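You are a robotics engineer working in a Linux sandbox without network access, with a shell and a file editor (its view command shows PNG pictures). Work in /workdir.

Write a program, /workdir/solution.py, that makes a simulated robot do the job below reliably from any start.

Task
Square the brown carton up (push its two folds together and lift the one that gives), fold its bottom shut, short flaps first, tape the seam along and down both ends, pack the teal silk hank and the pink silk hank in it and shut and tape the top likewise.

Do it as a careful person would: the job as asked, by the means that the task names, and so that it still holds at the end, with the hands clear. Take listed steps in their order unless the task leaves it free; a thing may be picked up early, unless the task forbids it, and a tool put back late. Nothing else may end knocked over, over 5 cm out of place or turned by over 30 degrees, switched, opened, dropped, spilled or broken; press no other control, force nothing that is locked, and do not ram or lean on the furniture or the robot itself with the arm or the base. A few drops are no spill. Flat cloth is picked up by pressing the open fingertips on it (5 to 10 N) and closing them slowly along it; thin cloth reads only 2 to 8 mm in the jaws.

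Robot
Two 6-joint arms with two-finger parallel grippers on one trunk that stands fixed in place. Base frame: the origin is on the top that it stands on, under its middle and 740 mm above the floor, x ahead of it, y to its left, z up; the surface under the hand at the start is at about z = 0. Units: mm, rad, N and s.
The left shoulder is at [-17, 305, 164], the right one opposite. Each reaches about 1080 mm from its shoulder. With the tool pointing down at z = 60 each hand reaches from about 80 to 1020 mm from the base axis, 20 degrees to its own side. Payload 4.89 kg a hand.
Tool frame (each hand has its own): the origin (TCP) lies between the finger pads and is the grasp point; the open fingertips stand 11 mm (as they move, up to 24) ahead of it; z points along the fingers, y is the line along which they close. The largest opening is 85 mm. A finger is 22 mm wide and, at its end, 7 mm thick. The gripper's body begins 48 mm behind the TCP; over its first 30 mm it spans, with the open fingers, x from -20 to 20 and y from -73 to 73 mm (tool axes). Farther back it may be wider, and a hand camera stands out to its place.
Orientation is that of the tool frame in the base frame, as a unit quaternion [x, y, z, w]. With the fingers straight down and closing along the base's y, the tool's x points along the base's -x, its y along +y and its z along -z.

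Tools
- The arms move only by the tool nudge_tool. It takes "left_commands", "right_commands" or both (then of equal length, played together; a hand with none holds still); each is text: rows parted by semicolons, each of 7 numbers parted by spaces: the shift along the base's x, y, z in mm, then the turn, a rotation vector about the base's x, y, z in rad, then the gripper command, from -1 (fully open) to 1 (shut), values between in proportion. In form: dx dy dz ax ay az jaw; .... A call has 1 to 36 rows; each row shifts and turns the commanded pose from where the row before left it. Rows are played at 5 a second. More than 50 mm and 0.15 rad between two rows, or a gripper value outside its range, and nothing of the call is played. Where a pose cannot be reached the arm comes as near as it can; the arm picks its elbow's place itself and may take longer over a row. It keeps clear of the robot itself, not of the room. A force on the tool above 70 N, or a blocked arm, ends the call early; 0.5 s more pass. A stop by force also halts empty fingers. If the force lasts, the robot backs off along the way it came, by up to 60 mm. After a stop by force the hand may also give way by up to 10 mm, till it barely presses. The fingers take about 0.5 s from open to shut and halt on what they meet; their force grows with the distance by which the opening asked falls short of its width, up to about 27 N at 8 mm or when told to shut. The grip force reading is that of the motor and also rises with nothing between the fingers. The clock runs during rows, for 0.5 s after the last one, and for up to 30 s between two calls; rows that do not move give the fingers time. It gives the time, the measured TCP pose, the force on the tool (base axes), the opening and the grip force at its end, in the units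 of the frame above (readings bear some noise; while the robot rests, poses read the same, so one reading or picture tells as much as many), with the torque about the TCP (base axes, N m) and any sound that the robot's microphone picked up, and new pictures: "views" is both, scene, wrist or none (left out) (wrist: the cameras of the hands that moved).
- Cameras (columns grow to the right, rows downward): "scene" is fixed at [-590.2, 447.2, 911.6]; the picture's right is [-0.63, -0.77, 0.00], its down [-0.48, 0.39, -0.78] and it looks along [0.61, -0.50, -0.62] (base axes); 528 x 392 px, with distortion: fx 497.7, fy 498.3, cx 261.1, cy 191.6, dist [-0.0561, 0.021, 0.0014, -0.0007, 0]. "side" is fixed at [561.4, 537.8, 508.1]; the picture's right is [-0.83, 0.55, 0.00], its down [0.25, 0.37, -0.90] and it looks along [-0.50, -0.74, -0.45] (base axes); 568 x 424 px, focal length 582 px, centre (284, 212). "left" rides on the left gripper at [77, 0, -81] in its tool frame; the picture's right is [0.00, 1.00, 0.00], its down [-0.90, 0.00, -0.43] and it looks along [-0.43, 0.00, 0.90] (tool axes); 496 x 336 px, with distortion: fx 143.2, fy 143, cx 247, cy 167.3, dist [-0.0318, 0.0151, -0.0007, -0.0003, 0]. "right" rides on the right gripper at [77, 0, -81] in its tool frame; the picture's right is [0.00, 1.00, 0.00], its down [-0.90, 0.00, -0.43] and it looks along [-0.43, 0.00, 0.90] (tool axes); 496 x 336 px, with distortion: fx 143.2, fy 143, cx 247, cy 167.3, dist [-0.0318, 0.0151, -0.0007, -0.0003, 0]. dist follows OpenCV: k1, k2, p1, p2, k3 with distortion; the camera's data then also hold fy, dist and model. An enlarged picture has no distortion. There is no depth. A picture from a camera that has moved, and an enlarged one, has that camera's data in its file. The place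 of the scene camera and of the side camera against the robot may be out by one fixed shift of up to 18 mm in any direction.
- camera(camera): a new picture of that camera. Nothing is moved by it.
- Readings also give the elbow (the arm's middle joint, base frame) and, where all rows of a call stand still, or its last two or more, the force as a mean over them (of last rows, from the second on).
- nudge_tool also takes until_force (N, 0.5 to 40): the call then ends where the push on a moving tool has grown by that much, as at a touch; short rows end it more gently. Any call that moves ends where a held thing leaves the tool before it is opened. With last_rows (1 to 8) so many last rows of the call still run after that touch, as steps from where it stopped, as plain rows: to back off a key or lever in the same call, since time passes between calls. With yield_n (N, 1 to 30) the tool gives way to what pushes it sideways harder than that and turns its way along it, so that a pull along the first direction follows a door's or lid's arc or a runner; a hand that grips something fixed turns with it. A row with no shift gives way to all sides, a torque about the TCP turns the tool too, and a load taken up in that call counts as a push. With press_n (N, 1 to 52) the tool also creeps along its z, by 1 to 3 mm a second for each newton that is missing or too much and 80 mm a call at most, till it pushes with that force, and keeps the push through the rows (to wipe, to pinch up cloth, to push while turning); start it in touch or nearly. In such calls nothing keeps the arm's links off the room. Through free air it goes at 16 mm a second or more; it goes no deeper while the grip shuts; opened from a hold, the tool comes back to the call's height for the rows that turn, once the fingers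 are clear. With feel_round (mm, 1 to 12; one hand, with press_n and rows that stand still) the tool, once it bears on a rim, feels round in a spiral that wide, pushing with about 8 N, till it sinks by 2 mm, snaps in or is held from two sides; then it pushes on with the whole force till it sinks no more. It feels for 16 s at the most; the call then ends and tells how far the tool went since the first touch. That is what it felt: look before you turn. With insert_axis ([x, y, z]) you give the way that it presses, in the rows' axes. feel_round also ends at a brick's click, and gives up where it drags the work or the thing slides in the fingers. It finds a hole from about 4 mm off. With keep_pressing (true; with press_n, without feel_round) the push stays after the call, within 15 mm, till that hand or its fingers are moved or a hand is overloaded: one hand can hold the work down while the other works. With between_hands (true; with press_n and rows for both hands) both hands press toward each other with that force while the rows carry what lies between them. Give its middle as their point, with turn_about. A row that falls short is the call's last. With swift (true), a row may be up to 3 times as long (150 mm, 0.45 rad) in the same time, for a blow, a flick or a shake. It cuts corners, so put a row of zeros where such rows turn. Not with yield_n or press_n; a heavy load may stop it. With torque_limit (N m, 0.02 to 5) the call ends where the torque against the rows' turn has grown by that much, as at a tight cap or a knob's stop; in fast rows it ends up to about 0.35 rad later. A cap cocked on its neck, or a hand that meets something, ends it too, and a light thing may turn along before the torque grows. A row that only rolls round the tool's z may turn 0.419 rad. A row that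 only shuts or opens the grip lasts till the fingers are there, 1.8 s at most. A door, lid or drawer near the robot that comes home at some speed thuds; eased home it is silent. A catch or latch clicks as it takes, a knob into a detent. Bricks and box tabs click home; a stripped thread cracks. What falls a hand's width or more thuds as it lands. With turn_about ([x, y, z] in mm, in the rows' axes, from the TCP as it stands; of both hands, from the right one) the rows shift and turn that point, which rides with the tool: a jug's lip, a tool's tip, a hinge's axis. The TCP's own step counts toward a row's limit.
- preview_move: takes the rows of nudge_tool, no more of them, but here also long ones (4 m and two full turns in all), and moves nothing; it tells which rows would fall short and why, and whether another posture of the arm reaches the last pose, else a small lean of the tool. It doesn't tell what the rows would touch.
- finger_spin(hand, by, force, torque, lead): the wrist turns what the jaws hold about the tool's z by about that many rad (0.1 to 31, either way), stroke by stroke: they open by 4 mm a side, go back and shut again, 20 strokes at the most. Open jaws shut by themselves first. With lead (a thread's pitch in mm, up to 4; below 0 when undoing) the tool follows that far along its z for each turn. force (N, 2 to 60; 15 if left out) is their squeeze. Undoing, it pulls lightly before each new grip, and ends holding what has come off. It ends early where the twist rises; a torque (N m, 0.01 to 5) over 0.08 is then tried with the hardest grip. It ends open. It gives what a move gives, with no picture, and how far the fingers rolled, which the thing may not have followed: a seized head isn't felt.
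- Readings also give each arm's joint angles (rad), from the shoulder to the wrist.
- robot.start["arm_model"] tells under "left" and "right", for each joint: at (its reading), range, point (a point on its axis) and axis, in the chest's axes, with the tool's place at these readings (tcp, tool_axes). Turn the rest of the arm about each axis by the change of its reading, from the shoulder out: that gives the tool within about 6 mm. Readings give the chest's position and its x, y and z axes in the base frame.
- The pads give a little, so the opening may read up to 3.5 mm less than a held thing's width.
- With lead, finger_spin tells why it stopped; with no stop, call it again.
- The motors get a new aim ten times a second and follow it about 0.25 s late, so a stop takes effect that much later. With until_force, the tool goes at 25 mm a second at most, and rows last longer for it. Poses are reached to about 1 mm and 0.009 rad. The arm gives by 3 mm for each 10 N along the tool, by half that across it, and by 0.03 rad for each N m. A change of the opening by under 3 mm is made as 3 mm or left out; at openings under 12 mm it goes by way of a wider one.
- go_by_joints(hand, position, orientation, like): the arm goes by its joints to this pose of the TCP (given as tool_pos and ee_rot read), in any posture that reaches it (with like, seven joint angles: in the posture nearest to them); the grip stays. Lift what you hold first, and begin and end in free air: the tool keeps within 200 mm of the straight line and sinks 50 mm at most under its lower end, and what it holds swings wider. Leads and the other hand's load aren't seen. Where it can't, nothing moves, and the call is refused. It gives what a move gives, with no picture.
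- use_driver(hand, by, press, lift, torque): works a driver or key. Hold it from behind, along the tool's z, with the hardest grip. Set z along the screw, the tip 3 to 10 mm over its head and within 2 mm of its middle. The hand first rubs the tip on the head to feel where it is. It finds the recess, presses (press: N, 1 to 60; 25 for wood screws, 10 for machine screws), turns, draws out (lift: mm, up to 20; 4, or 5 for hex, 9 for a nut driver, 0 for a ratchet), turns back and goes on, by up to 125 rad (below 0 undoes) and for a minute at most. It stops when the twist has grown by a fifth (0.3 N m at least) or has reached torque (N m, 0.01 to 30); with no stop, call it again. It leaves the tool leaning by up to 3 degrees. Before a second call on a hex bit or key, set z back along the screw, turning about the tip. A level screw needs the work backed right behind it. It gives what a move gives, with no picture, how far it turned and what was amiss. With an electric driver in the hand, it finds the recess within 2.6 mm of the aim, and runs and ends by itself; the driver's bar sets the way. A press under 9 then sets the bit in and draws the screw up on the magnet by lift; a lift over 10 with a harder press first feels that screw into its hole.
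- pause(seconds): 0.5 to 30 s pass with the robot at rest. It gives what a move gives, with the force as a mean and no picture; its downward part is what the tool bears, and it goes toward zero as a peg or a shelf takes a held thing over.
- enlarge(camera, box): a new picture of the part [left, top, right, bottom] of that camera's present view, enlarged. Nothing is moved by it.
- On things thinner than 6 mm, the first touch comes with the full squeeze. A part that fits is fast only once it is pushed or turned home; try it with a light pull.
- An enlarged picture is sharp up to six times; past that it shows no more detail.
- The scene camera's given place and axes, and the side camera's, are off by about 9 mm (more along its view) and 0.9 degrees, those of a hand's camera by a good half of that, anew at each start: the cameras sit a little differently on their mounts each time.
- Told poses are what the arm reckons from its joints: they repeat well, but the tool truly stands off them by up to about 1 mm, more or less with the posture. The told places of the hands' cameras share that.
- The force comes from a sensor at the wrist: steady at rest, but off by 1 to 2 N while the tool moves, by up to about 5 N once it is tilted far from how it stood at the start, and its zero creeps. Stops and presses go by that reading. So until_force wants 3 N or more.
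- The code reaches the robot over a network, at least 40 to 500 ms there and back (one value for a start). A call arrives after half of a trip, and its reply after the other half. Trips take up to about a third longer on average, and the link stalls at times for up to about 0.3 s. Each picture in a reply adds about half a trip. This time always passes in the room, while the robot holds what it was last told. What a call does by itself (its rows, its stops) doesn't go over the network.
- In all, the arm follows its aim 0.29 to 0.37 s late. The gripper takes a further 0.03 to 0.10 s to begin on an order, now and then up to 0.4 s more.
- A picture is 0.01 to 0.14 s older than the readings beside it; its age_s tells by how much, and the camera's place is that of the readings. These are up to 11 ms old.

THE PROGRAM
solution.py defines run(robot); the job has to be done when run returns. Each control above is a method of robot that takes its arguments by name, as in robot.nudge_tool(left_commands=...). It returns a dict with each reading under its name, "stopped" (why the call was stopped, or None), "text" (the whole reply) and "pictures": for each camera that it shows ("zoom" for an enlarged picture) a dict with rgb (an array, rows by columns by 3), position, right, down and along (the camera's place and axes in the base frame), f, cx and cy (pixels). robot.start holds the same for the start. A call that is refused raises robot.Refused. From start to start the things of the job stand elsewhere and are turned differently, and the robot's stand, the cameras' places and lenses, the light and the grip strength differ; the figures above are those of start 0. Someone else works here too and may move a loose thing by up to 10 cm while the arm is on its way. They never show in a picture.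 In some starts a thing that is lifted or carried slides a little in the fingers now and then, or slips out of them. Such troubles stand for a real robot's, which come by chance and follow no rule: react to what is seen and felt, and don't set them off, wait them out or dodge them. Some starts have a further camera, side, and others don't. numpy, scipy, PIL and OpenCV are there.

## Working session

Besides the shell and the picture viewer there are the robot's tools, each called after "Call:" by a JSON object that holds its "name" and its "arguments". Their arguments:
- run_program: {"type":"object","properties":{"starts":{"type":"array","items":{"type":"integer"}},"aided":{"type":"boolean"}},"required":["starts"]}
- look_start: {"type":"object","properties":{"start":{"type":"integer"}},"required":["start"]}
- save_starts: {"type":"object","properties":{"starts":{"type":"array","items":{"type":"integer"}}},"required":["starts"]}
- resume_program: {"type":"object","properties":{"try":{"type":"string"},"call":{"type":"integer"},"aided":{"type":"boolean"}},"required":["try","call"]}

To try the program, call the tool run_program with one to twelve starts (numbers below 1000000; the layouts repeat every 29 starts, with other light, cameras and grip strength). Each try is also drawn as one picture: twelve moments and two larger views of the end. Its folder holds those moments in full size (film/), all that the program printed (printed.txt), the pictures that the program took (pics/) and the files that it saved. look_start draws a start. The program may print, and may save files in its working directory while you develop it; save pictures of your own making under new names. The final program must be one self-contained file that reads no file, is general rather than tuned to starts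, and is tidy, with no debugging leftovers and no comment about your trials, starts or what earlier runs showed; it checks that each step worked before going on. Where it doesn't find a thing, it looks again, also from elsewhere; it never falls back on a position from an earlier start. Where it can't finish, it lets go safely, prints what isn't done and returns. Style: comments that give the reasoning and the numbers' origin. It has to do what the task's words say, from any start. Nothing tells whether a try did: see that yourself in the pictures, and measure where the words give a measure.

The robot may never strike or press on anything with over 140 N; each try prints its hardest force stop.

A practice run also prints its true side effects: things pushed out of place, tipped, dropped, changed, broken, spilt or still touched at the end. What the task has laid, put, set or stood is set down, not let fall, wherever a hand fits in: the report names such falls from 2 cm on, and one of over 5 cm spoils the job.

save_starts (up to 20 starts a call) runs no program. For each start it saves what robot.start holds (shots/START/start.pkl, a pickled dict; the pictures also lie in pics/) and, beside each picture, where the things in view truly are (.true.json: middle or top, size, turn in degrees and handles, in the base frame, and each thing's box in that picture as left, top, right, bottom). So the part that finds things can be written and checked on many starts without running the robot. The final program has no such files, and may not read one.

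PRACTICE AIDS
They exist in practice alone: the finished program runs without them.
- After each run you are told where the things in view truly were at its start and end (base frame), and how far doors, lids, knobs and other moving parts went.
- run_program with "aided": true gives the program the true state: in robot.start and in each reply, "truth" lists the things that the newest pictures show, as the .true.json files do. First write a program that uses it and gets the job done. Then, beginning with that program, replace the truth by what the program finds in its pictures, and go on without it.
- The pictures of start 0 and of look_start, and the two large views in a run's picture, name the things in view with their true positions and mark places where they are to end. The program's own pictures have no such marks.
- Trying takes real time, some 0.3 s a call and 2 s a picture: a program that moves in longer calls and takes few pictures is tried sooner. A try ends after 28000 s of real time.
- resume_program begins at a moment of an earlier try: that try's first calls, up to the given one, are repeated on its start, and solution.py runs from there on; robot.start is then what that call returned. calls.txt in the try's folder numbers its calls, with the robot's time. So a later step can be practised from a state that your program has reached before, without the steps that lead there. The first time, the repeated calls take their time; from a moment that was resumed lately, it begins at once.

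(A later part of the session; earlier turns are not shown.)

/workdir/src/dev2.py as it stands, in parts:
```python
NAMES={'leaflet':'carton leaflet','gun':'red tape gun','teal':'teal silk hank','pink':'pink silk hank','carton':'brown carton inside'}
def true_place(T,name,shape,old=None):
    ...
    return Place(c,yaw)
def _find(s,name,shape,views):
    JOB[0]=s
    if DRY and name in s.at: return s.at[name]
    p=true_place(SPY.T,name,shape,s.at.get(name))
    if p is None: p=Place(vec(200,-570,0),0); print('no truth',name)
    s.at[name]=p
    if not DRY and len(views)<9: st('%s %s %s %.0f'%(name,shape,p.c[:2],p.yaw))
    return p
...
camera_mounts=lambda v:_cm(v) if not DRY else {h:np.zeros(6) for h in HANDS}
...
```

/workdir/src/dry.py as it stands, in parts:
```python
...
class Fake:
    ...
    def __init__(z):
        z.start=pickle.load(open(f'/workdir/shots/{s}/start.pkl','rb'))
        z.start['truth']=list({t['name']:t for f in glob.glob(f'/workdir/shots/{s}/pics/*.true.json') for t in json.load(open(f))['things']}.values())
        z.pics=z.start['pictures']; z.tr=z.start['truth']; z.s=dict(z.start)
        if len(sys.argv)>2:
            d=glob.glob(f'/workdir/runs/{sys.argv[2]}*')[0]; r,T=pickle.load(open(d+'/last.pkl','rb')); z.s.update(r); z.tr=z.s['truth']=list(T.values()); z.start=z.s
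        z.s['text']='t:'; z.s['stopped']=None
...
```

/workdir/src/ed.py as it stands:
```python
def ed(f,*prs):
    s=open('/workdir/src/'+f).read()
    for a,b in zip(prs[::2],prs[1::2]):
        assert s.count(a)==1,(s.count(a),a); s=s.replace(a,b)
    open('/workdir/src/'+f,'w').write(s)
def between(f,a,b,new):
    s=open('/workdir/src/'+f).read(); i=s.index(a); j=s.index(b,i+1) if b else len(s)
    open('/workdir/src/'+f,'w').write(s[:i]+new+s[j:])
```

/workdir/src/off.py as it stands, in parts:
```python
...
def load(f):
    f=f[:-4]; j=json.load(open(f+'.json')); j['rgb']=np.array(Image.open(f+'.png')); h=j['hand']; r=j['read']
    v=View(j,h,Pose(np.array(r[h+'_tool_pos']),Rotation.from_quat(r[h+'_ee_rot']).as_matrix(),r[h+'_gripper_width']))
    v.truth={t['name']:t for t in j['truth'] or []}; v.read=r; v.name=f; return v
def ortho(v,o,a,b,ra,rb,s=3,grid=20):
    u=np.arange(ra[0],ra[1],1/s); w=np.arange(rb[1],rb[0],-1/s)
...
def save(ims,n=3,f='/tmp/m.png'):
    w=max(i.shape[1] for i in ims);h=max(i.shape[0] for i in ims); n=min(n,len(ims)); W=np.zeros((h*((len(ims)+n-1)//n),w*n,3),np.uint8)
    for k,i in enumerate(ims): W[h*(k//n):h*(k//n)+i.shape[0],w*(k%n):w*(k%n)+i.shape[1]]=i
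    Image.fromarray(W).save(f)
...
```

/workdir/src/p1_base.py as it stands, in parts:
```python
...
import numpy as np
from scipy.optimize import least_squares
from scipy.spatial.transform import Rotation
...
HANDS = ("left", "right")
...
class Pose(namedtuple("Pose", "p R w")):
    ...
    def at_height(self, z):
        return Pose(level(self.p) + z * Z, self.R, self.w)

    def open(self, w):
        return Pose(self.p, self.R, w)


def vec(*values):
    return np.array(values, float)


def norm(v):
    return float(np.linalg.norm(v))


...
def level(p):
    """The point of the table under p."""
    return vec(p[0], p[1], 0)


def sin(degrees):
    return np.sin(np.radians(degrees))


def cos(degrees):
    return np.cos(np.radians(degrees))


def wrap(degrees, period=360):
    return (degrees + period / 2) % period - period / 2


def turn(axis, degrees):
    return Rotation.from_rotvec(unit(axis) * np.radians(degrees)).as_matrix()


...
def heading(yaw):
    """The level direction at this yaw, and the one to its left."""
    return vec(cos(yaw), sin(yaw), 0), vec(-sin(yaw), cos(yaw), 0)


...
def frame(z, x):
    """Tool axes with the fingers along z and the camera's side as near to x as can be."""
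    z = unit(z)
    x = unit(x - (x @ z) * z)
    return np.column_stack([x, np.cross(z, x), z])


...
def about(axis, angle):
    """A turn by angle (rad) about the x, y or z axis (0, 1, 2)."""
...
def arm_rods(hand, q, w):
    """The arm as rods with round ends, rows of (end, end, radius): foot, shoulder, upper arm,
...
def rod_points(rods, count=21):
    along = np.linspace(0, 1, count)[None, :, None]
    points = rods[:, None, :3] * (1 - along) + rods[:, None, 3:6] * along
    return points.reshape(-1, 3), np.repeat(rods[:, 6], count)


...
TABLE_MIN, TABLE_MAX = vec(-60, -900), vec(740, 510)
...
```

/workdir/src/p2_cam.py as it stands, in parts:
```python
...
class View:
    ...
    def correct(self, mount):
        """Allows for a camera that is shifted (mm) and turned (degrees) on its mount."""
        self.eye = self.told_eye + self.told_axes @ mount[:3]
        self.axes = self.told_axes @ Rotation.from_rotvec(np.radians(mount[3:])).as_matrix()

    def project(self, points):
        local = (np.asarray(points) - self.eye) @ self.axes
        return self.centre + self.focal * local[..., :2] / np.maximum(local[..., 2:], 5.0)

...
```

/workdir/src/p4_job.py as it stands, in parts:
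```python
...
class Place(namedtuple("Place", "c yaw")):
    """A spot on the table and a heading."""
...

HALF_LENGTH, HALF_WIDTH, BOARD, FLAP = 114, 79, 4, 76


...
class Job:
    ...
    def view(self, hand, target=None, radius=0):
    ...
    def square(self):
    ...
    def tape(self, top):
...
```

```bash
cd /workdir/src; cat > p3_see.py <<'EOF'


# ----------------------------------------------------------------------------------------------
# Finding things: a model of convex parts is moved until its outline lies on the thing's outline
# ----------------------------------------------------------------------------------------------

def ramp(value, low, high):
    return np.clip((value - low) / (high - low), 0, 1)


def hues(view):
    """Red over green and green over blue, as shares, so that shade does not change them."""
    r, g, b = np.moveaxis(cv2.GaussianBlur(view.rgb.astype(np.float32), (0, 0), 0.7), 2, 0)
    return (r - g) / (r + g + 10), (g - b) / (g + b + 10)


# Each of these gives 1 for a thing's colour and 0 for others. Red over green is about -0.17 for
# the table, 0.02 for paper, 0.13 for card, 0.5 for the gun's red and the pink hank and -0.7 for
# the teal one; green over blue is 0.1 for the table, 0.2 for card and 0.5 for the tape.
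def card_colour(red, yellow):
    return ramp(red, -0.04, 0.06)


def paper_colour(red, yellow):
    return ramp(red, -0.09, -0.02)


def gun_colour(red, yellow):
    vivid = np.maximum(ramp(red, 0.2, 0.3), ramp(yellow, 0.3, 0.4))
    return ramp(red, -0.02, 0.1) * ramp(yellow, -0.15, -0.05) * (0.5 + 0.5 * vivid)


def teal_colour(red, yellow):
    return ramp(-red, 0.2, 0.4) * ramp(-yellow, -0.15, -0.08)


def pink_colour(red, yellow):
    return ramp(red, 0.1, 0.3) * ramp(-yellow, -0.04, 0.1)


def outlines(view, parts):
    """For each convex part, its corners in the picture and the order of those on its outline."""
    corners = [view.project(part) for part in parts]
    return [(c, cv2.convexHull(c.astype(np.float32), returnPoints=False)[:, 0]) for c in corners]


def silhouette(view, parts, shrink=1):
    mask = np.zeros((view.size[1] // shrink, view.size[0] // shrink), np.uint8)
    for corners, order in outlines(view, parts):
        points = np.clip((corners[order] + 0.5) / shrink - 0.5, -1e4, 1e4)
        cv2.fillConvexPoly(mask, np.round(points * 8).astype(np.int32), 1, shift=3)
    return mask


def hidden_by(view, rods):
    """The pixels that the arms cover."""
    mask = np.zeros(view.size[::-1], np.uint8)
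    ring = np.array([heading(yaw)[0] for yaw in range(0, 360, 30)])
    for point, radius in zip(*rod_points(rods, 9)):
        offset = point - view.eye
        if offset @ view.axes[:, 2] > 0 and norm(offset) > 1.3 * radius + 5:
            radius = (radius + 3) / np.sqrt(1 - ((radius + 3) / norm(offset)) ** 2)
            disc = view.project(point + radius * ring @ frame(offset, view.axes[:, 0] + 0.01).T)
            cv2.fillConvexPoly(mask, cv2.convexHull(np.clip(disc, -1e4, 1e4).astype(np.int32)), 1)
    return mask > 0


class Sight:
    """What one view says about one thing: 1 where it shows the thing's colour, -1 where it shows
    another, and 0 where it cannot tell because an arm is in the way or no table is behind."""

    def __init__(self, view, colour):
        self.view = view
        ground = view.at_height(np.dstack(np.meshgrid(*map(range, view.size))), 0)[..., :2]
        self.known = ((ground > TABLE_MIN + 8) & (ground < TABLE_MAX - 8)).all(2) & ~view.hidden
        self.score = ((2 * colour(*hues(view)) - 1) * self.known).astype(np.float32)
        width, height = view.size[0] // 2, view.size[1] // 2
        self.coarse = cv2.resize(self.score[:2 * height, :2 * width], (width, height), interpolation=cv2.INTER_AREA)

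    def edges(self, parts, reach):
        """Points on the model's outline, as (corner, next corner, share between them), their outward
        normals, and how many pixels out the thing's edge lies (nan if there is none in reach)."""
        spots, normals, first, everything = [], [], 0, []
        for corners, order in outlines(self.view, parts):
            for i, j in zip(order, np.roll(order, -1)):
                span = corners[j] - corners[i]
                count = min(int(norm(span) / 5 + 0.7), 150)
                spots += [(first + i, first + j, (k + 0.5) / count) for k in range(count)]
                normals += [vec(span[1], -span[0]) / (norm(span) + 1e-9)] * count
            first += len(corners)
            everything.append(corners)
        spots, normals = np.reshape(spots, (-1, 3)), np.reshape(normals, (-1, 2))
        points = on_outline(np.vstack(everything), spots)
        keep = ((sample(silhouette(self.view, parts), points + 2.5 * normals) < 0.3)
                & (sample(self.known, points + 3 * normals) > 0.9) & (sample(self.known, points - 3 * normals) > 0.9))
        spots, normals, points = spots[keep], normals[keep], points[keep]
        steps = np.arange(-reach, reach + 0.1, 0.25)
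        rise = 0
        for gap in (0.7, 2.0):
            inner, outer = (sample(self.score, points[:, None] + (steps + side)[:, None] * normals[:, None])
                            for side in (-gap, gap))
            rise = rise + (inner - outer) * (outer != 0) * (inner != 0)
        best = np.argmax(rise - 0.5 * abs(steps) / reach, axis=1)
        found = np.where(rise[np.arange(len(best)), best] > 1.0, steps[best], np.nan)
        return spots, normals, points + found[:, None] * normals, found


def on_outline(corners, spots):
    i, j, share = spots[:, 0].astype(int), spots[:, 1].astype(int), spots[:, 2:]
    return corners[i] * (1 - share) + corners[j] * share


def sample(image, pixels):
    return map_coordinates(image, [pixels[..., 1], pixels[..., 0]], float, order=1)


def coverage(sights, parts):
    return sum(float((silhouette(sight.view, parts, 2) * sight.coarse).sum()) for sight in sights)


def settle(sights, model, numbers, steps):
    """Shifts and turns the model by ever smaller steps for as long as it covers more of the colour."""
    best = coverage(sights, model(numbers))
    for step in steps:
        moved = True
        while moved:
            moved = False
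            for change in np.vstack([np.eye(3), -np.eye(3)]) * step * vec(1, 1, 0.5):
                trial = np.r_[numbers[:3] + change, numbers[3:]]
                score = coverage(sights, model(trial))
                if score > best:
                    best, numbers, moved = score, trial, True
    return best, numbers


Fit = namedtuple("Fit", "numbers share doubt")


def fit_outline(sights, model, numbers, spread):
    """Gauss-Newton on the outline. numbers are x, y, yaw and then the model's own, which are known
    beforehand within spread. Tells what share of the outline lies on an edge, and the doubt left
    in the place (mm, a degree counting as two)."""
    before, trust = numbers, np.r_[1e-5, 1e-5, 1e-5, 4 / np.square(spread)]
    for reach in (16, 10, 7, 5, 4, 3, 3):
        parts = model(numbers)
        shapes = [np.vstack(parts)] + [np.vstack(model(numbers + 0.1 * change)) for change in np.eye(len(numbers))]
        normal, pull, offsets = np.diag(trust), trust * (before - numbers), []
        for sight in sights:
            spots, normals, _, offset = sight.edges(parts, reach)
            offsets.append(offset)
            seen = np.isfinite(offset)
            out = np.array([(on_outline(sight.view.project(shape), spots) * normals).sum(1) for shape in shapes])
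            slope = (out[1:] - out[0])[:, seen] / 0.1
            weighted = slope / (1 + (offset[seen] * 4 / reach) ** 2)
            normal, pull = normal + weighted @ slope.T, pull + weighted @ offset[seen]
        numbers = numbers + np.linalg.solve(normal, pull)
    offsets = np.concatenate(offsets)
    doubt = norm(np.sqrt(np.diag(np.linalg.inv(normal))[:3]) * vec(1, 1, 2))
    return Fit(numbers, (abs(offsets) < 2).sum() / max(len(offsets), 12), doubt)


def likely_spots(sights, height, size):
    """The three spots of the table over which the views agree best on seeing the colour."""
    x, y = np.meshgrid(*[np.arange(low, high, 8.0) for low, high in zip(TABLE_MIN, TABLE_MAX)])
    points = np.dstack([x, y, np.full_like(x, height)])
    votes = np.array([sample(sight.score, sight.view.project(points)) for sight in sights])
    votes = cv2.GaussianBlur(np.maximum(votes.sum(0), 0) / np.maximum((votes != 0).sum(0), 1), (0, 0), size / 24)
    spots = []
    for _ in range(3):
        spots.append(points.reshape(-1, 3)[votes.argmax()])
        votes[np.linalg.norm(points - spots[-1], axis=2) < size] = -1
    return spots


# ---- The things' models, about their own middle on the table

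HALF_LENGTH, HALF_WIDTH, WALL, BOARD, FLAP = 114, 79, 91, 4, 76  # the carton, from outside


def block(x, y, z):
    return np.array([(a, b, c) for a in x for b in y for c in z], float)


def drum(middle, radius, low, high):
    return np.array([middle + radius * heading(yaw)[0] + z * Z for yaw in range(0, 360, 15) for z in (low, high)])


def leaflet_parts():
    """A sheet of 420 x 310 that leans back by 31.5 degrees."""
    return [block((-210, 210), (0, 3), (0, 310)) @ turn(X, -31.5).T + vec(0, -96, 1)]


def hank_parts():
    return [np.array([(s * x, 24 * k * cos(a), 27 + 21 * k * sin(a)) for s in (-1, 1)
                      for x, k in ((42, 1), (56, 0.8), (65, 0.4)) for a in range(0, 360, 30)])]


def gun_parts():
    """The roll of tape and the handle, about the roll's middle; the nose lies toward +x."""
    return [drum(0 * X, 57, 5, 53), block((-184, -55), (-40, -18), (15, 43))]


def flat_parts():
    """The flat carton, about the middle of the wall that lies underneath."""
    return [np.vstack([block((-112, 262), (-121.5, 121.5), (1, 9)), block((40,), (-121.5, 121.5), (13,))])]


def tube_parts(angle):
    """The opened carton on its side, with the end walls at this angle."""
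    corners = block((-HALF_LENGTH, HALF_LENGTH), (-121.5, 121.5), (-HALF_WIDTH, HALF_WIDTH))
    return [corners @ np.array([X, Y, (cos(angle), 0, sin(angle))]) + HALF_WIDTH * sin(angle) * Z]


def box_parts(top, angle=90, long_left=90, long_right=90, short_near=90, short_far=90):
    """The standing carton with the flaps at its upper end folded in by these angles."""
    parts = [block((-HALF_LENGTH, HALF_LENGTH), (-HALF_WIDTH, HALF_WIDTH), (0, top - 3))]
    for inward, hinge, half, fold in ((-Y, vec(0, 77, top - 2), 108, long_left), (Y, vec(0, -77, top - 2), 108, long_right),
                                      (X, vec(-112, 0, top - 6), 73, short_near), (-X, vec(112, 0, top - 6), 73, short_far)):
        axes = np.array([sin(fold) * inward + cos(fold) * Z, (inward[1], inward[0], 0), sin(fold) * Z - cos(fold) * inward])
        parts.append(hinge + block((0, FLAP), (-half, half), (-2, 2)) @ axes)
    return [part @ np.array([X, (cos(angle), sin(angle), 0), Z]) for part in parts]


def on_end_parts():
    """The carton standing on an end wall, its open flaps toward +x."""
    return [block((-47.5, 121.5), (-HALF_WIDTH, HALF_WIDTH), (0, 2 * HALF_LENGTH))]


Model = namedtuple("Model", "parts colour own spread", defaults=((), ()))


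def placed(model):
    return lambda numbers: [part @ about(2, np.radians(numbers[2])).T + level(numbers) for part in model.parts(*numbers[3:])]


def locate(views, model, guess=None):
    """The best fit of the model to the views: at the guess if it fits there, else anywhere."""
    sights, shape = [Sight(view, model.colour) for view in views], placed(model)
    fits = []
    if guess is not None:
        numbers = np.r_[guess.c[:2], guess.yaw, model.own]
        for steps in ((), (40, 20, 10, 5)):
            fits.append(fit_outline(sights, shape, settle(sights, shape, numbers, steps)[1], model.spread))
            if fits[-1].share > 0.8:
                return fits[-1]
    corners = np.vstack(model.parts(*model.own))
    starts = [np.r_[spot[:2], yaw, model.own] for yaw in range(-180, 180, 20)
              for spot in likely_spots(sights, corners[:, 2].mean(), np.ptp(corners[:, 1]))]
    starts.sort(key=lambda numbers: -coverage(sights, shape(numbers)))
    settled = sorted((settle(sights, shape, numbers, (32, 16, 8, 4)) for numbers in starts[:5]), key=lambda s: -s[0])
    fits += [fit_outline(sights, shape, numbers, model.spread) for _, numbers in settled[:2]]
    return max(fits, key=lambda fit: fit.share - 0.02 * fit.doubt)


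def standing(top, long=90, short=90, loose=8):
    return Model(lambda *own: box_parts(top, *own), card_colour, (90, long, long, short, short), (3, loose, loose, loose, loose))


LEAFLET = Model(leaflet_parts, paper_colour)
GUN = Model(gun_parts, gun_colour)
HANKS = {"teal": Model(hank_parts, teal_colour), "pink": Model(hank_parts, pink_colour)}
FLAT = Model(flat_parts, card_colour)
TUBE = Model(tube_parts, card_colour, (81,), (6,))
ON_END = Model(on_end_parts, card_colour)
EOF
sed -i 's/^from scipy.optimize/from scipy.ndimage import map_coordinates\nfrom scipy.optimize/' p1_base.py
python3 - <<'EOF'
from ed import *
ed('p4_job.py',"HALF_LENGTH, HALF_WIDTH, BOARD, FLAP = 114, 79, 4, 76\n","")
ed('off.py',"v.name=f; return v","v.name=f\n    v.hidden=hidden_by(v,np.vstack([arm_rods(k,np.delete(r[k+'_joint angles'],2),min(85,r[k+'_gripper_width'])) for k in HANDS])); v.call=j['call']; return v")
EOF
cat > tv.py <<'EOF'
exec(open('/workdir/src/off.py').read())
import pickle
s=open('/workdir/src/dev2.py').read(); exec(s[:s.index('def _find')])
def mounts(d):
    if not glob.glob(d+'/v*cal*.png'):
        d=[x for x in sorted(glob.glob('/workdir/runs/*_'+d.split('_')[-1])) if len(glob.glob(x+'/v*cal*.png'))>=12][-1]
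    f='/tmp/mounts_'+d.split('/')[-1]
    if not os.path.exists(f): pickle.dump(camera_mounts([load(x) for x in sorted(glob.glob(d+'/v*cal*.png'))]),open(f,'wb'))
    return pickle.load(open(f,'rb'))
def groups(d):
    M=mounts(d); G=[]
    for f in sorted(glob.glob(d+'/v*.png')):
        v=load(f); v.correct(M[v.hand]); tag=f.split('/')[-1][7:-4]
        if G and G[-1][0]==tag and (tag.startswith('cal') or v.call==G[-1][1][-1].call+1): G[-1][1].append(v)
        else: G.append((tag,[v]))
    return G
def draw(v,model,fit):
    im=v.rgb.copy(); s=Sight(v,model.colour); im[~s.known]=im[~s.known]//2+vec(0,0,60).astype(np.uint8); parts=placed(model)(fit.numbers)
    for c,o in outlines(v,parts): cv2.polylines(im,[np.clip(c[o]*8,-1e5,1e5).astype(np.int32)],True,(255,255,0),1,cv2.LINE_AA,3)
    sp,n,p,f=s.edges(parts,3); P=on_outline(v.project(np.vstack(parts)),sp)
    for q,k in zip(P,f):
        if not abs(k)<2: cv2.circle(im,(int(q[0]),int(q[1])),2,(255,0,255),-1)
    cv2.putText(im,v.name.split('/')[-1]+' %.2f'%fit.share,(3,12),0,.45,(255,255,255)); return im
MODELS={'leaflet':LEAFLET,'gun':GUN,**HANKS,'flat':FLAT,'tube':TUBE,'open':standing(169,0,5),'short':standing(169,0,88),'long':standing(169,46),'taped':standing(169),'end':ON_END,'up':standing(95,0,0)}
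if __name__=='__main__':
  ims=[]; pat=sys.argv[2] if len(sys.argv)>2 else '.'
  for d in sorted(x for p in sys.argv[1].split(',') for x in glob.glob('/workdir/runs/'+p+'*')):
    print(d.split('/')[-1],end=': ')
    for tag,V in groups(d):
        T={}; [T.update(v.truth) for v in V]
        if tag.startswith('held'): continue
        for name,shape in ([(n,'flat') for n in NAMES] if tag.startswith('cal') else [tag.split('-')]):
            if not re.search(pat,tag+name): continue
            tp=true_place(T,name,shape)
            if tp is None: continue
            m=MODELS[shape if name=='carton' else name]; t=time.time()
            f=locate(V,m,None if tag.startswith('cal') else Place(tp.c+vec(9,-8,0),tp.yaw+3))
            print('%s %s %.2f %.1f %.1fs'%(shape if name=='carton' else name,np.r_[f.numbers[:2]-tp.c[:2],wrap(f.numbers[2]-tp.yaw,180),f.numbers[3:]].round(1).tolist(),f.share,f.doubt,time.time()-t),end=' | ')
            if len(sys.argv)>3: ims+=[draw(v,m,f) for v in V[slice(*eval(sys.argv[3]))]]
    print()
  if ims: save(ims[:12],4)
EOF
python3 tv.py 054
```

```text
054_start4: leaflet [-4.4, -2.4, -0.5] 0.72 0.3 1.1s | gun [3.4, -5.5, -1.5] 0.82 0.9 1.5s | teal [0.0, 0.2, 0.3] 0.77 1.4 1.3s | pink [-0.1, -0.1, 0.2] 0.77 1.5 1.3s | flat [-1.3, -4.7, -0.4] 0.94 0.4 1.0s | leaflet [-3.6, 0.1, -1.5] 0.51 1.2 0.3s | leaflet [-4.8, -4.6, -0.4] 0.61 1.5 0.3s | flat [2.0, -2.6, -0.6] 0.50 0.5 0.2s | flat [1.6, -2.2, -0.7] 0.97 0.6 0.0s | flat [0.7, -1.8, -0.7] 0.94 0.4 0.1s | flat [4.7, -3.0, -0.4] 0.28 0.6 0.3s | tube [4.3, -1.5, 3.0, 81.0] 0.50 1.0 0.3s | open [2.4, -1.5, 1.3, 89.3, -5.4, -0.0, 5.0, 5.0] 0.72 1.1 0.5s | open [0.5, -0.1, 0.7, 89.1, -0.4, 0.4, 6.4, 4.8] 0.89 0.4 0.1s | short [0.8, -0.9, 0.1, 88.2, -1.0, 0.9, 88.1, 88.0] 0.84 0.4 0.1s | long [0.2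, -0.8, -0.0, 87.9, 45.5, 46.6, 90.0, 89.8] 0.86 0.4 0.1s | gun [7.4, -1.4, -0.0] 0.73 0.8 0.5s | gun [-0.5, -6.5, -0.7] 0.84 0.9 0.1s | gun [2.0, -10.2, -0.3] 0.71 0.6 0.5s | long [2.0, 0.4, -0.1, 89.3, 47.1, 47.5, 90.0, 90.0] 0.89 0.5 0.1s | gun [1.1, -8.8, -0.4] 0.90 0.8 0.1s | taped [0.3, -1.2, -0.2, 87.9, 88.5, 91.5, 90.1, 90.0] 0.81 0.3 0.1s | taped [-4.0, -1.7, 0.6, 88.2, 90.0, 90.0, 90.0, 90.0] 0.61 0.8 0.5s | end [-10.4, -1.7, 3.2] 0.35 1.6 0.3s | 
```

```bash
cd /workdir/src; python3 - <<'EOF'
exec(open('tv.py').read().split("if __name__")[0])
G=groups('/workdir/runs/054_start4'); ims=[]
print([(i,t,len(v)) for i,(t,v) in enumerate(G)])
for i,k in((1,0),(1,1),(3,0),(6,0),(6,1),(7,0),(7,1),(8,0),(9,1),(12,0),(13,0),(14,0)):
    tag,V=G[i]; T={}; [T.update(v.truth) for v in V]; name,shape=tag.split('-'); tp=true_place(T,name,shape); m=MODELS[shape if name=='carton' else name]
    ims.append(draw(V[k],m,Fit(np.r_[tp.c[:2],tp.yaw,m.own],0,0)))
save(ims,4)
EOF
```

```text
[(0, 'cal-', 12), (1, 'leaflet-', 2), (2, 'leaflet-', 2), (3, 'carton-flat', 1), (4, 'carton-flat', 1), (5, 'carton-flat', 2), (6, 'carton-flat', 2), (7, 'carton-tube', 2), (8, 'carton-open', 2), (9, 'carton-open', 2), (10, 'carton-short', 2), (11, 'carton-long', 2), (12, 'gun-', 1), (13, 'gun-', 1), (14, 'gun-', 1), (15, 'carton-long', 1), (16, 'held-0', 1), (17, 'held-1', 1), (18, 'held-2', 2), (19, 'held-3', 1), (20, 'gun-', 1), (21, 'carton-taped', 2), (22, 'carton-taped', 2), (23, 'carton-end', 2)]
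```

View /tmp/m.png

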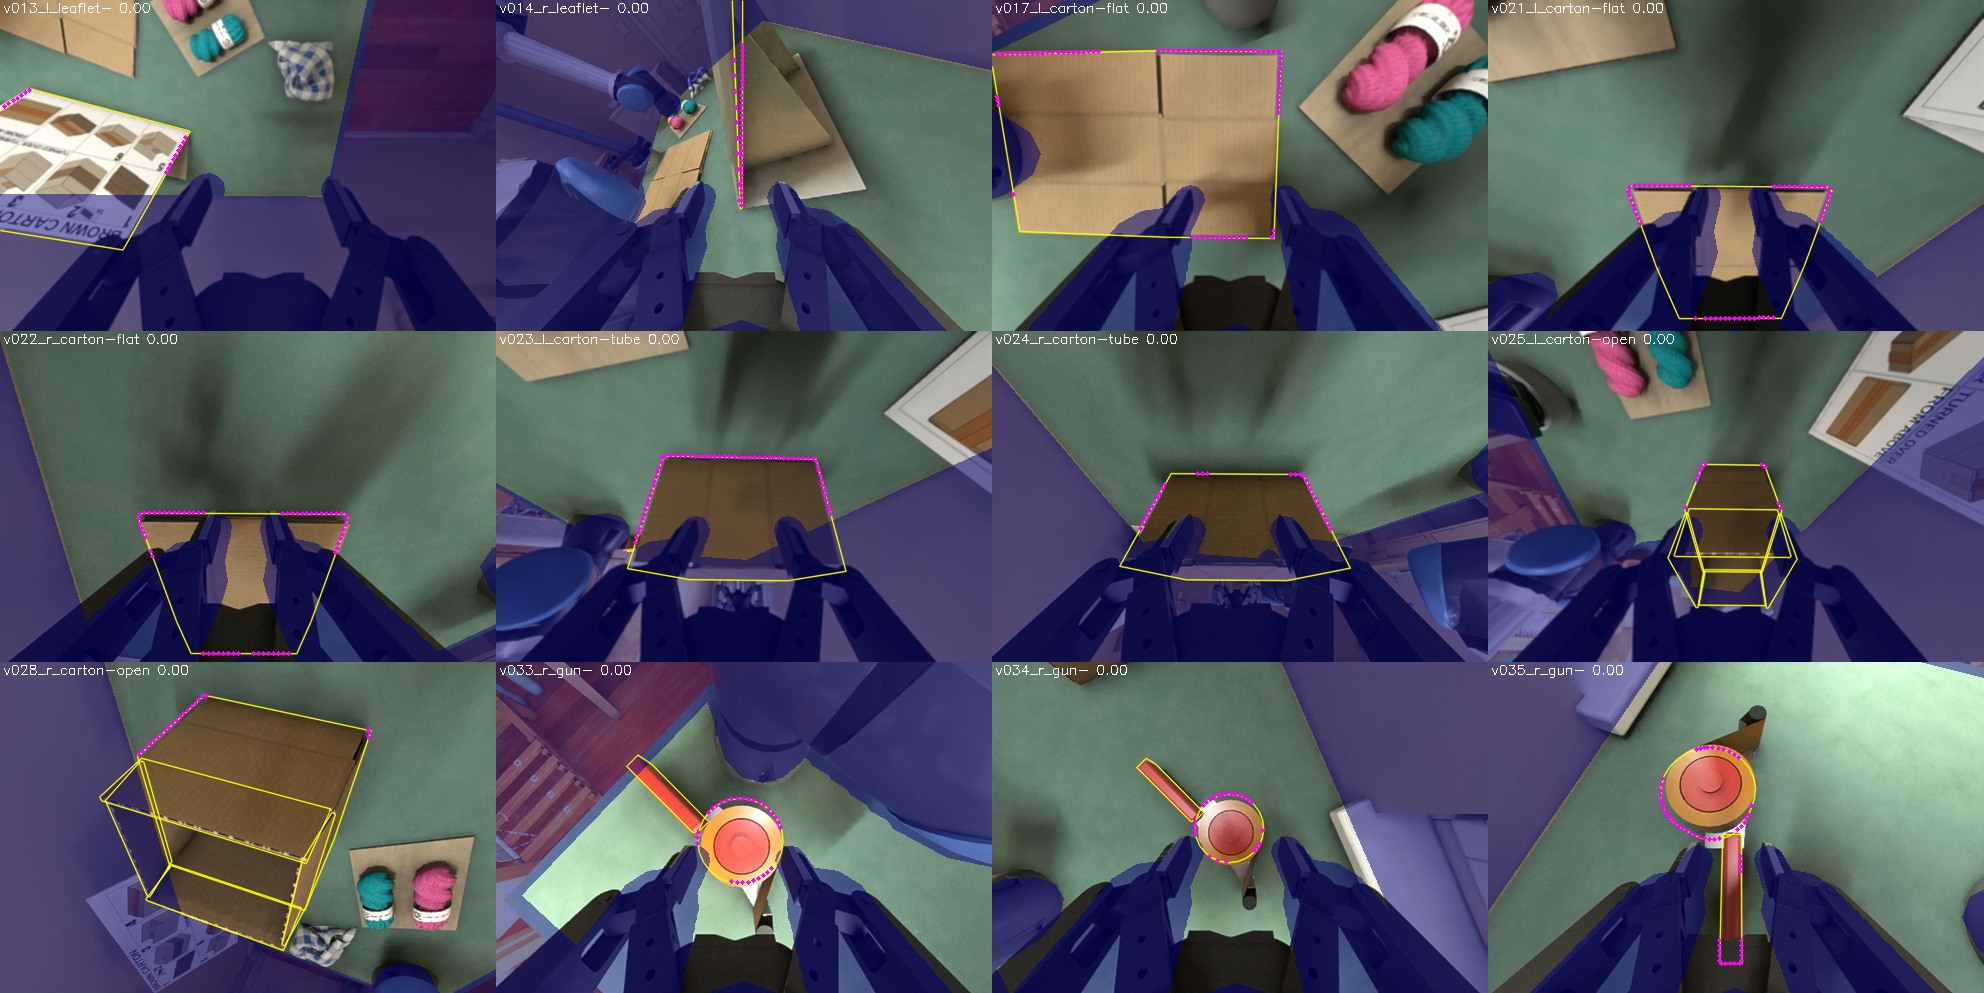

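```bash
cd /workdir/src && ls -la && cat p1_base.py
```

```text
total 116
drwxr-xr-x 2 agent agent  4096 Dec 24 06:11 .
drwxr-xr-x 9 agent agent  4096 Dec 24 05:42 ..
-rw-r--r-- 1 agent agent  5387 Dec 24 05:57 dev.py
-rw-r--r-- 1 agent agent  2043 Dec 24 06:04 dev2.py
-rwxr-xr-x 1 agent agent    99 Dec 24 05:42 dr
-rw-r--r-- 1 agent agent  1881 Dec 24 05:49 dry.py
-rw-r--r-- 1 agent agent   304 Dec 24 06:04 e.py
-rw-r--r-- 1 agent agent   361 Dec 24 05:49 ed.py
-rwxr-xr-x 1 agent agent   254 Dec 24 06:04 mk
-rw-r--r-- 1 agent agent  1842 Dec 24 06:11 off.py
-rw-r--r-- 1 agent agent 13494 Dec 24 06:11 p1_base.py
-rw-r--r-- 1 agent agent  5015 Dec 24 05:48 p2_cam.py
-rw-r--r-- 1 agent agent 12568 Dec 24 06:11 p3_see.py
-rw-r--r-- 1 agent agent 20898 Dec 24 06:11 p4_job.py
-rwxr-xr-x 1 agent agent   319 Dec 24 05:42 show
-rw-r--r-- 1 agent agent  2644 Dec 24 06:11 tv.py
"""Makes up a flat carton, tapes its bottom, packs two silk hanks and tapes the top.

Units are mm, N and degrees, in the robot's base frame. Sizes of things were measured on the
things themselves; where they lie is always taken from the hand cameras.
"""
import re
from collections import namedtuple

import cv2
import numpy as np
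from scipy.ndimage import map_coordinates
from scipy.optimize import least_squares
from scipy.spatial.transform import Rotation

# ----------------------------------------------------------------------------------------------
# Geometry
# ----------------------------------------------------------------------------------------------

X, Y, Z = np.eye(3)
HANDS = ("left", "right")


class Trouble(Exception):
    """A step did not work."""


class Dropped(Trouble):
    """What a hand carried has slipped out of it."""


class Pose(namedtuple("Pose", "p R w")):
    """A hand's TCP, its axes (as columns) and its opening."""

    def by(self, shift):
        return Pose(self.p + shift, self.R, self.w)

    def at_height(self, z):
        return Pose(level(self.p) + z * Z, self.R, self.w)

    def open(self, w):
        return Pose(self.p, self.R, w)


def vec(*values):
    return np.array(values, float)


def norm(v):
    return float(np.linalg.norm(v))


def unit(v):
    return np.asarray(v, float) / norm(v)


def level(p):
    """The point of the table under p."""
    return vec(p[0], p[1], 0)


def sin(degrees):
    return np.sin(np.radians(degrees))


def cos(degrees):
    return np.cos(np.radians(degrees))


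def wrap(degrees, period=360):
    return (degrees + period / 2) % period - period / 2


def turn(axis, degrees):
    return Rotation.from_rotvec(unit(axis) * np.radians(degrees)).as_matrix()


def turn_between(before, after):
    """The rotation vector (rad) that takes one set of axes to the other."""
    return Rotation.from_matrix(after @ before.T).as_rotvec()


def heading(yaw):
    """The level direction at this yaw, and the one to its left."""
    return vec(cos(yaw), sin(yaw), 0), vec(-sin(yaw), cos(yaw), 0)


def yaw_of(v):
    return float(np.degrees(np.arctan2(v[1], v[0])))


def frame(z, x):
    """Tool axes with the fingers along z and the camera's side as near to x as can be."""
    z = unit(z)
    x = unit(x - (x @ z) * z)
    return np.column_stack([x, np.cross(z, x), z])


def leaning(toward, degrees, camera_side):
    """Tool axes with the fingers pointing down and by so many degrees toward a level direction."""
    return frame(-Z * cos(degrees) + toward * sin(degrees), camera_side)


def tip_length(w):
    """How far the fingertips stand ahead of the TCP: 23 shut, 10 open, on a circle's arc between."""
    return 10 + 13 * np.sqrt(max(0.0, 1 - (w / 88) ** 2))


def tip_drop(R, w):
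    """How far the lowest corner of the fingertips (22 x 7 each) lies under the TCP."""
    return max(-(R @ vec(x, y, tip_length(w) + 1))[2] for x in (-11, 11) for y in (-w / 2 - 7, w / 2 + 7))


# ----------------------------------------------------------------------------------------------
# The arms
# ----------------------------------------------------------------------------------------------

# Link lengths, joint ranges and the right arm's foot are those of robot.start["arm_model"];
# the left arm is its mirror image.
FOOT = vec(60, -420, 164)
MIRROR = np.diag([1.0, -1.0, 1.0])
JOINT_MIN = vec(-2.967, -1.658, 0.035, -1.152, -2.967, -3.054)
JOINT_MAX = vec(2.967, 1.955, 2.862, 4.765, 2.967, 3.054)
FLANGE = np.array([[-1.0, 0, 0], [0, 0, 1], [0, 1, 0]])


def about(axis, angle):
    """A turn by angle (rad) about the x, y or z axis (0, 1, 2)."""
    i, j = (axis + 1) % 3, (axis + 2) % 3
    R = np.eye(3)
    R[i, i] = R[j, j] = np.cos(angle)
    R[j, i], R[i, j] = np.sin(angle), -np.sin(angle)
    return R


def forward(hand, q):
    """The corners of an arm's skeleton from its foot to the TCP, and the tool's axes."""
    swing = about(2, q[0])
    upper = swing @ about(1, q[1])
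    fore = upper @ about(1, q[2])
    wrist = fore @ about(1, -q[3])
    R = wrist @ about(0, -q[4]) @ about(1, q[5]) @ FLANGE
    side = swing[:, 1]
    points = np.cumsum([FOOT, 138 * side, 425 * upper[:, 2], -131 * side, 392 * fore[:, 2], 127 * side,
                        100 * wrist[:, 0], 242 * R[:, 2]], axis=0)
    return (points @ MIRROR, MIRROR @ R @ MIRROR) if hand == "left" else (points, R)


def inverse(hand, pose):
    """The joint angles for a pose in the posture that the arms start in, or None if there are none."""
    p, R = (MIRROR @ pose.p, MIRROR @ pose.R @ MIRROR) if hand == "left" else pose[:2]
    wrist = p - 242 * R[:, 2] - FOOT
    out = np.hypot(wrist[0], wrist[1])
    if out < 135:
        return None
    q1 = wrap(np.arctan2(wrist[1], wrist[0]) - np.arcsin(134 / out), 2 * np.pi)
    rest = about(2, -q1) @ R @ FLANGE.T
    pitch = np.arctan2(-rest[0, 1], -rest[2, 1])
    reach = about(2, -q1) @ wrist - 100 * about(1, pitch)[:, 0]
    bend = (reach[0] ** 2 + reach[2] ** 2 - 425 ** 2 - 392 ** 2) / (2 * 425 * 392)
    if abs(bend) > 1:
        return None
    q3 = np.arccos(bend)
    q2 = np.arctan2(reach[0], reach[2]) - np.arctan2(392 * np.sin(q3), 425 + 392 * bend)
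    q = vec(q1, q2, q3, (q2 + q3 - pitch + 1.33) % (2 * np.pi) - 1.33,
            np.arccos(np.clip(rest[1, 1], -1, 1)), np.arctan2(-rest[1, 0], rest[1, 2]))
    return q if joint_room(q) > 0.02 else None


def joint_room(q):
    return min((q - JOINT_MIN).min(), (JOINT_MAX - q).min())


def arm_rods(hand, q, w):
    """The arm as rods with round ends, rows of (end, end, radius): foot, shoulder, upper arm,
    elbow, forearm, three for the wrist and gripper, the camera, and two for each finger."""
    (foot, shoulder, elbow, fore, w0, w1, w2, tcp), R = forward(hand, q)
    side, x, y, z = unit(shoulder - foot), *R.T
    rods = [(foot - 130 * Z, foot + 30 * Z, 66), (foot, shoulder + 20 * side, 62), (shoulder, elbow, 50),
            (elbow + 20 * side, fore, 60), (fore, w0, 42), (w0 - 15 * side, w1, 42),
            (w1 - 20 * unit(w2 - w1), w2, 42), (w2 - 20 * z, tcp - 105 * z, 40),
            (tcp + 40 * x - 105 * z, tcp + 85 * x - 97 * z, 22)]
    for s in (-y, y):
        rods += [(tcp + s * (w / 2 + 12) - 32 * z, tcp + 45 * s - 70 * z, 19),
                 (tcp + s * (w / 2 + 4) + (tip_length(w) - 8) * z, tcp + s * (w / 2 + 6) - 20 * z, 9)]
    return np.array([np.r_[a, b, r] for a, b, r in rods])


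def rod_points(rods, count=21):
    along = np.linspace(0, 1, count)[None, :, None]
    points = rods[:, None, :3] * (1 - along) + rods[:, None, 3:6] * along
    return points.reshape(-1, 3), np.repeat(rods[:, 6], count)


def rod_gap(rods, others):
    """The least distance between two sets of rods."""
    points, radii = rod_points(rods)
    span = others[:, 3:6] - others[:, :3]
    offset = points[:, None] - others[:, :3]
    along = np.clip((offset * span).sum(2) / ((span * span).sum(1) + 1e-9), 0, 1)
    return (np.linalg.norm(offset - along[..., None] * span, axis=2) - others[:, 6] - radii[:, None]).min()


# The fixed surroundings: the table's edges, the wall behind it and the post between the arms.
TABLE_MIN, TABLE_MAX = vec(-60, -900), vec(740, 510)
POST = np.array([[0, 0, 0, 0, 0, 1200, 35.0]])


def room(hand, pose, obstacles=POST):
    """How much room (mm) an arm has in this pose: to the wall, the table, itself and the given
    rods. Nearness to a joint's end or to the stretched wrist counts as lack of room too."""
    q = inverse(hand, pose)
    if q is None:
        return -1000.0
    rods = arm_rods(hand, q, pose.w)
    return min(230 * joint_room(q), 170 * (q[4] - 0.26),
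               (TABLE_MAX[0] + 2 - rods[:, [0, 3]].max(1) - rods[:, 6]).min(),
               (rods[1:9][:, [2, 5]].min(1) - rods[1:9, 6]).min(),
               rod_gap(rods[5:], rods[:3]), rod_gap(rods[7:], rods[4:5]), rod_gap(rods[2:], obstacles))


class Arms:
    """Turns waypoints into rows for nudge_tool and keeps track of what the hands were told."""

    def __init__(self, robot):
        self.robot = robot
        self.reading = robot.pause(seconds=0.5)
        self.told = {hand: self.pose(hand) for hand in HANDS}
        self.least_opening = {}  # for a hand that carries something: below this, it is gone
        self.heard = ""

    def pose(self, hand):
        return Pose(np.array(self.reading[hand + "_tool_pos"], float),
                    Rotation.from_quat(self.reading[hand + "_ee_rot"]).as_matrix(),
                    min(85.0, self.reading[hand + "_gripper_width"]))

    def force(self, hand):
        return np.array(self.reading[hand + "_wrist_force"], float)

    def rods(self, hand):
        q = np.delete(self.reading[hand + "_joint angles"], 2)  # the third reading is a dummy
        return arm_rods(hand, q, self.pose(hand).w)

    def move(self, left=None, right=None, step=30.0, swing=0.12, rest=0, **options):
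        """Goes straight through the waypoints, both hands in step, by at most step (mm) and swing
        (rad) a row, then rests so many rows. Returns False where until_force ended it."""
        return self.play(self.rows(self.straight, left, right, step, swing, rest), **options)

    def travel(self, left=None, right=None, step=45.0):
        """Goes through free air by the joints, which never winds the wrist up to its stop."""
        rows = self.rows(self.by_joints, left, right, step, 0.145, 2)
        self.play(rows)
        # A stop leaves the robot's aim about 1.5 mm off what it reads; at rest in the air they agree.
        self.adopt(rows[0])

    def rows(self, between, left, right, step, swing, rest=0, start=None):
        ways = {hand: [way] if isinstance(way, Pose) else list(way)
                for hand, way in zip(HANDS, (left, right)) if way is not None}
        rows, last = [], {hand: (start or self.told)[hand] for hand in ways}
        for k in range(max(map(len, ways.values()))):
            goal = {hand: way[min(k, len(way) - 1)] for hand, way in ways.items()}
            count = 1
            while True:
                part = [{hand: between(hand, last[hand], goal[hand], i / count) for hand in ways}
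                        for i in range(count + 1)]
                excess = max(max(norm(b[hand].p - a[hand].p) / step, norm(turn_between(a[hand].R, b[hand].R)) / swing)
                             for a, b in zip(part, part[1:]) for hand in ways)
                if excess < 1.001:
                    break
                count = max(count + 1, int(count * excess))
            rows, last = rows + part[1:], goal
        return rows + [last] * rest

    @staticmethod
    def straight(hand, a, b, k):
        R = Rotation.from_rotvec(k * turn_between(a.R, b.R)).as_matrix() @ a.R
        return Pose(a.p + k * (b.p - a.p), R, a.w + k * (b.w - a.w))

    @staticmethod
    def by_joints(hand, a, b, k):
        qa, qb = inverse(hand, a), inverse(hand, b)
        if qa is None or qb is None:
            raise Trouble(f"the {hand} hand cannot reach {np.round(b.p)}")
        points, R = forward(hand, qa + k * (qb - qa))
        return Pose(points[-1], R, a.w + k * (b.w - a.w))

    def adopt(self, hands):
        """Takes the measured pose as the one from which the next rows count."""
        for hand in hands:
            self.told[hand] = self.pose(hand).open(self.told[hand].w)

    def play(self, rows, **options):
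        for row in rows:
            for hand, pose in row.items():
                if inverse(hand, pose) is None:
                    raise Trouble(f"the {hand} hand cannot reach {np.round(pose.p)}")
        while rows:
            part, rows = rows[:36], rows[36:]
            commands = {hand + "_commands": "; ".join(self.row_text(hand, row.get(hand, self.told[hand])) for row in part)
                        for hand in HANDS if any(hand in row for row in part)}
            self.reading = self.robot.nudge_tool(**commands, **options)
            text, stop = self.reading["text"], self.reading["stopped"]
            self.heard += " ".join(re.findall(r"heard:.*", text))
            self.adopt(hand for hand in HANDS if f"{hand} hand out of reach" in text)
            wanted = dict(self.told)
            touched = bool(stop) and "as was asked" in stop
            if stop:
                self.adopt(part[0] if touched else HANDS)
            self.check_loads()
            if touched:
                return False
            if stop and "held thing left" not in stop:
                raise Trouble(f"the robot stopped: {stop}")
            if stop:
                # Fingers that only pressed on something give this stop as they lift off. It
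                # slackens both hands, so both are sent on to where they were meant to be.
                row = re.search(r"row (\d+)", stop)
                todo = part[max(0, int(row.group(1)) - 2) if row else -1:] + rows
                first = {**wanted, **todo[0]}
                rows = self.rows(self.straight, first["left"], first["right"], 30, 0.12) + todo[1:]
        return True

    def row_text(self, hand, pose):
        last, self.told[hand] = self.told[hand], pose
        numbers = (*(pose.p - last.p), *turn_between(last.R, pose.R), np.clip(1 - pose.w / 42.5, -1, 1))
        return "%.3f %.3f %.3f %.5f %.5f %.5f %.4f" % numbers

    def check_loads(self):
        for hand, least in list(self.least_opening.items()):
            if self.pose(hand).w < least:
                del self.least_opening[hand]
                raise Dropped(f"the {hand} hand lost what it held")
```

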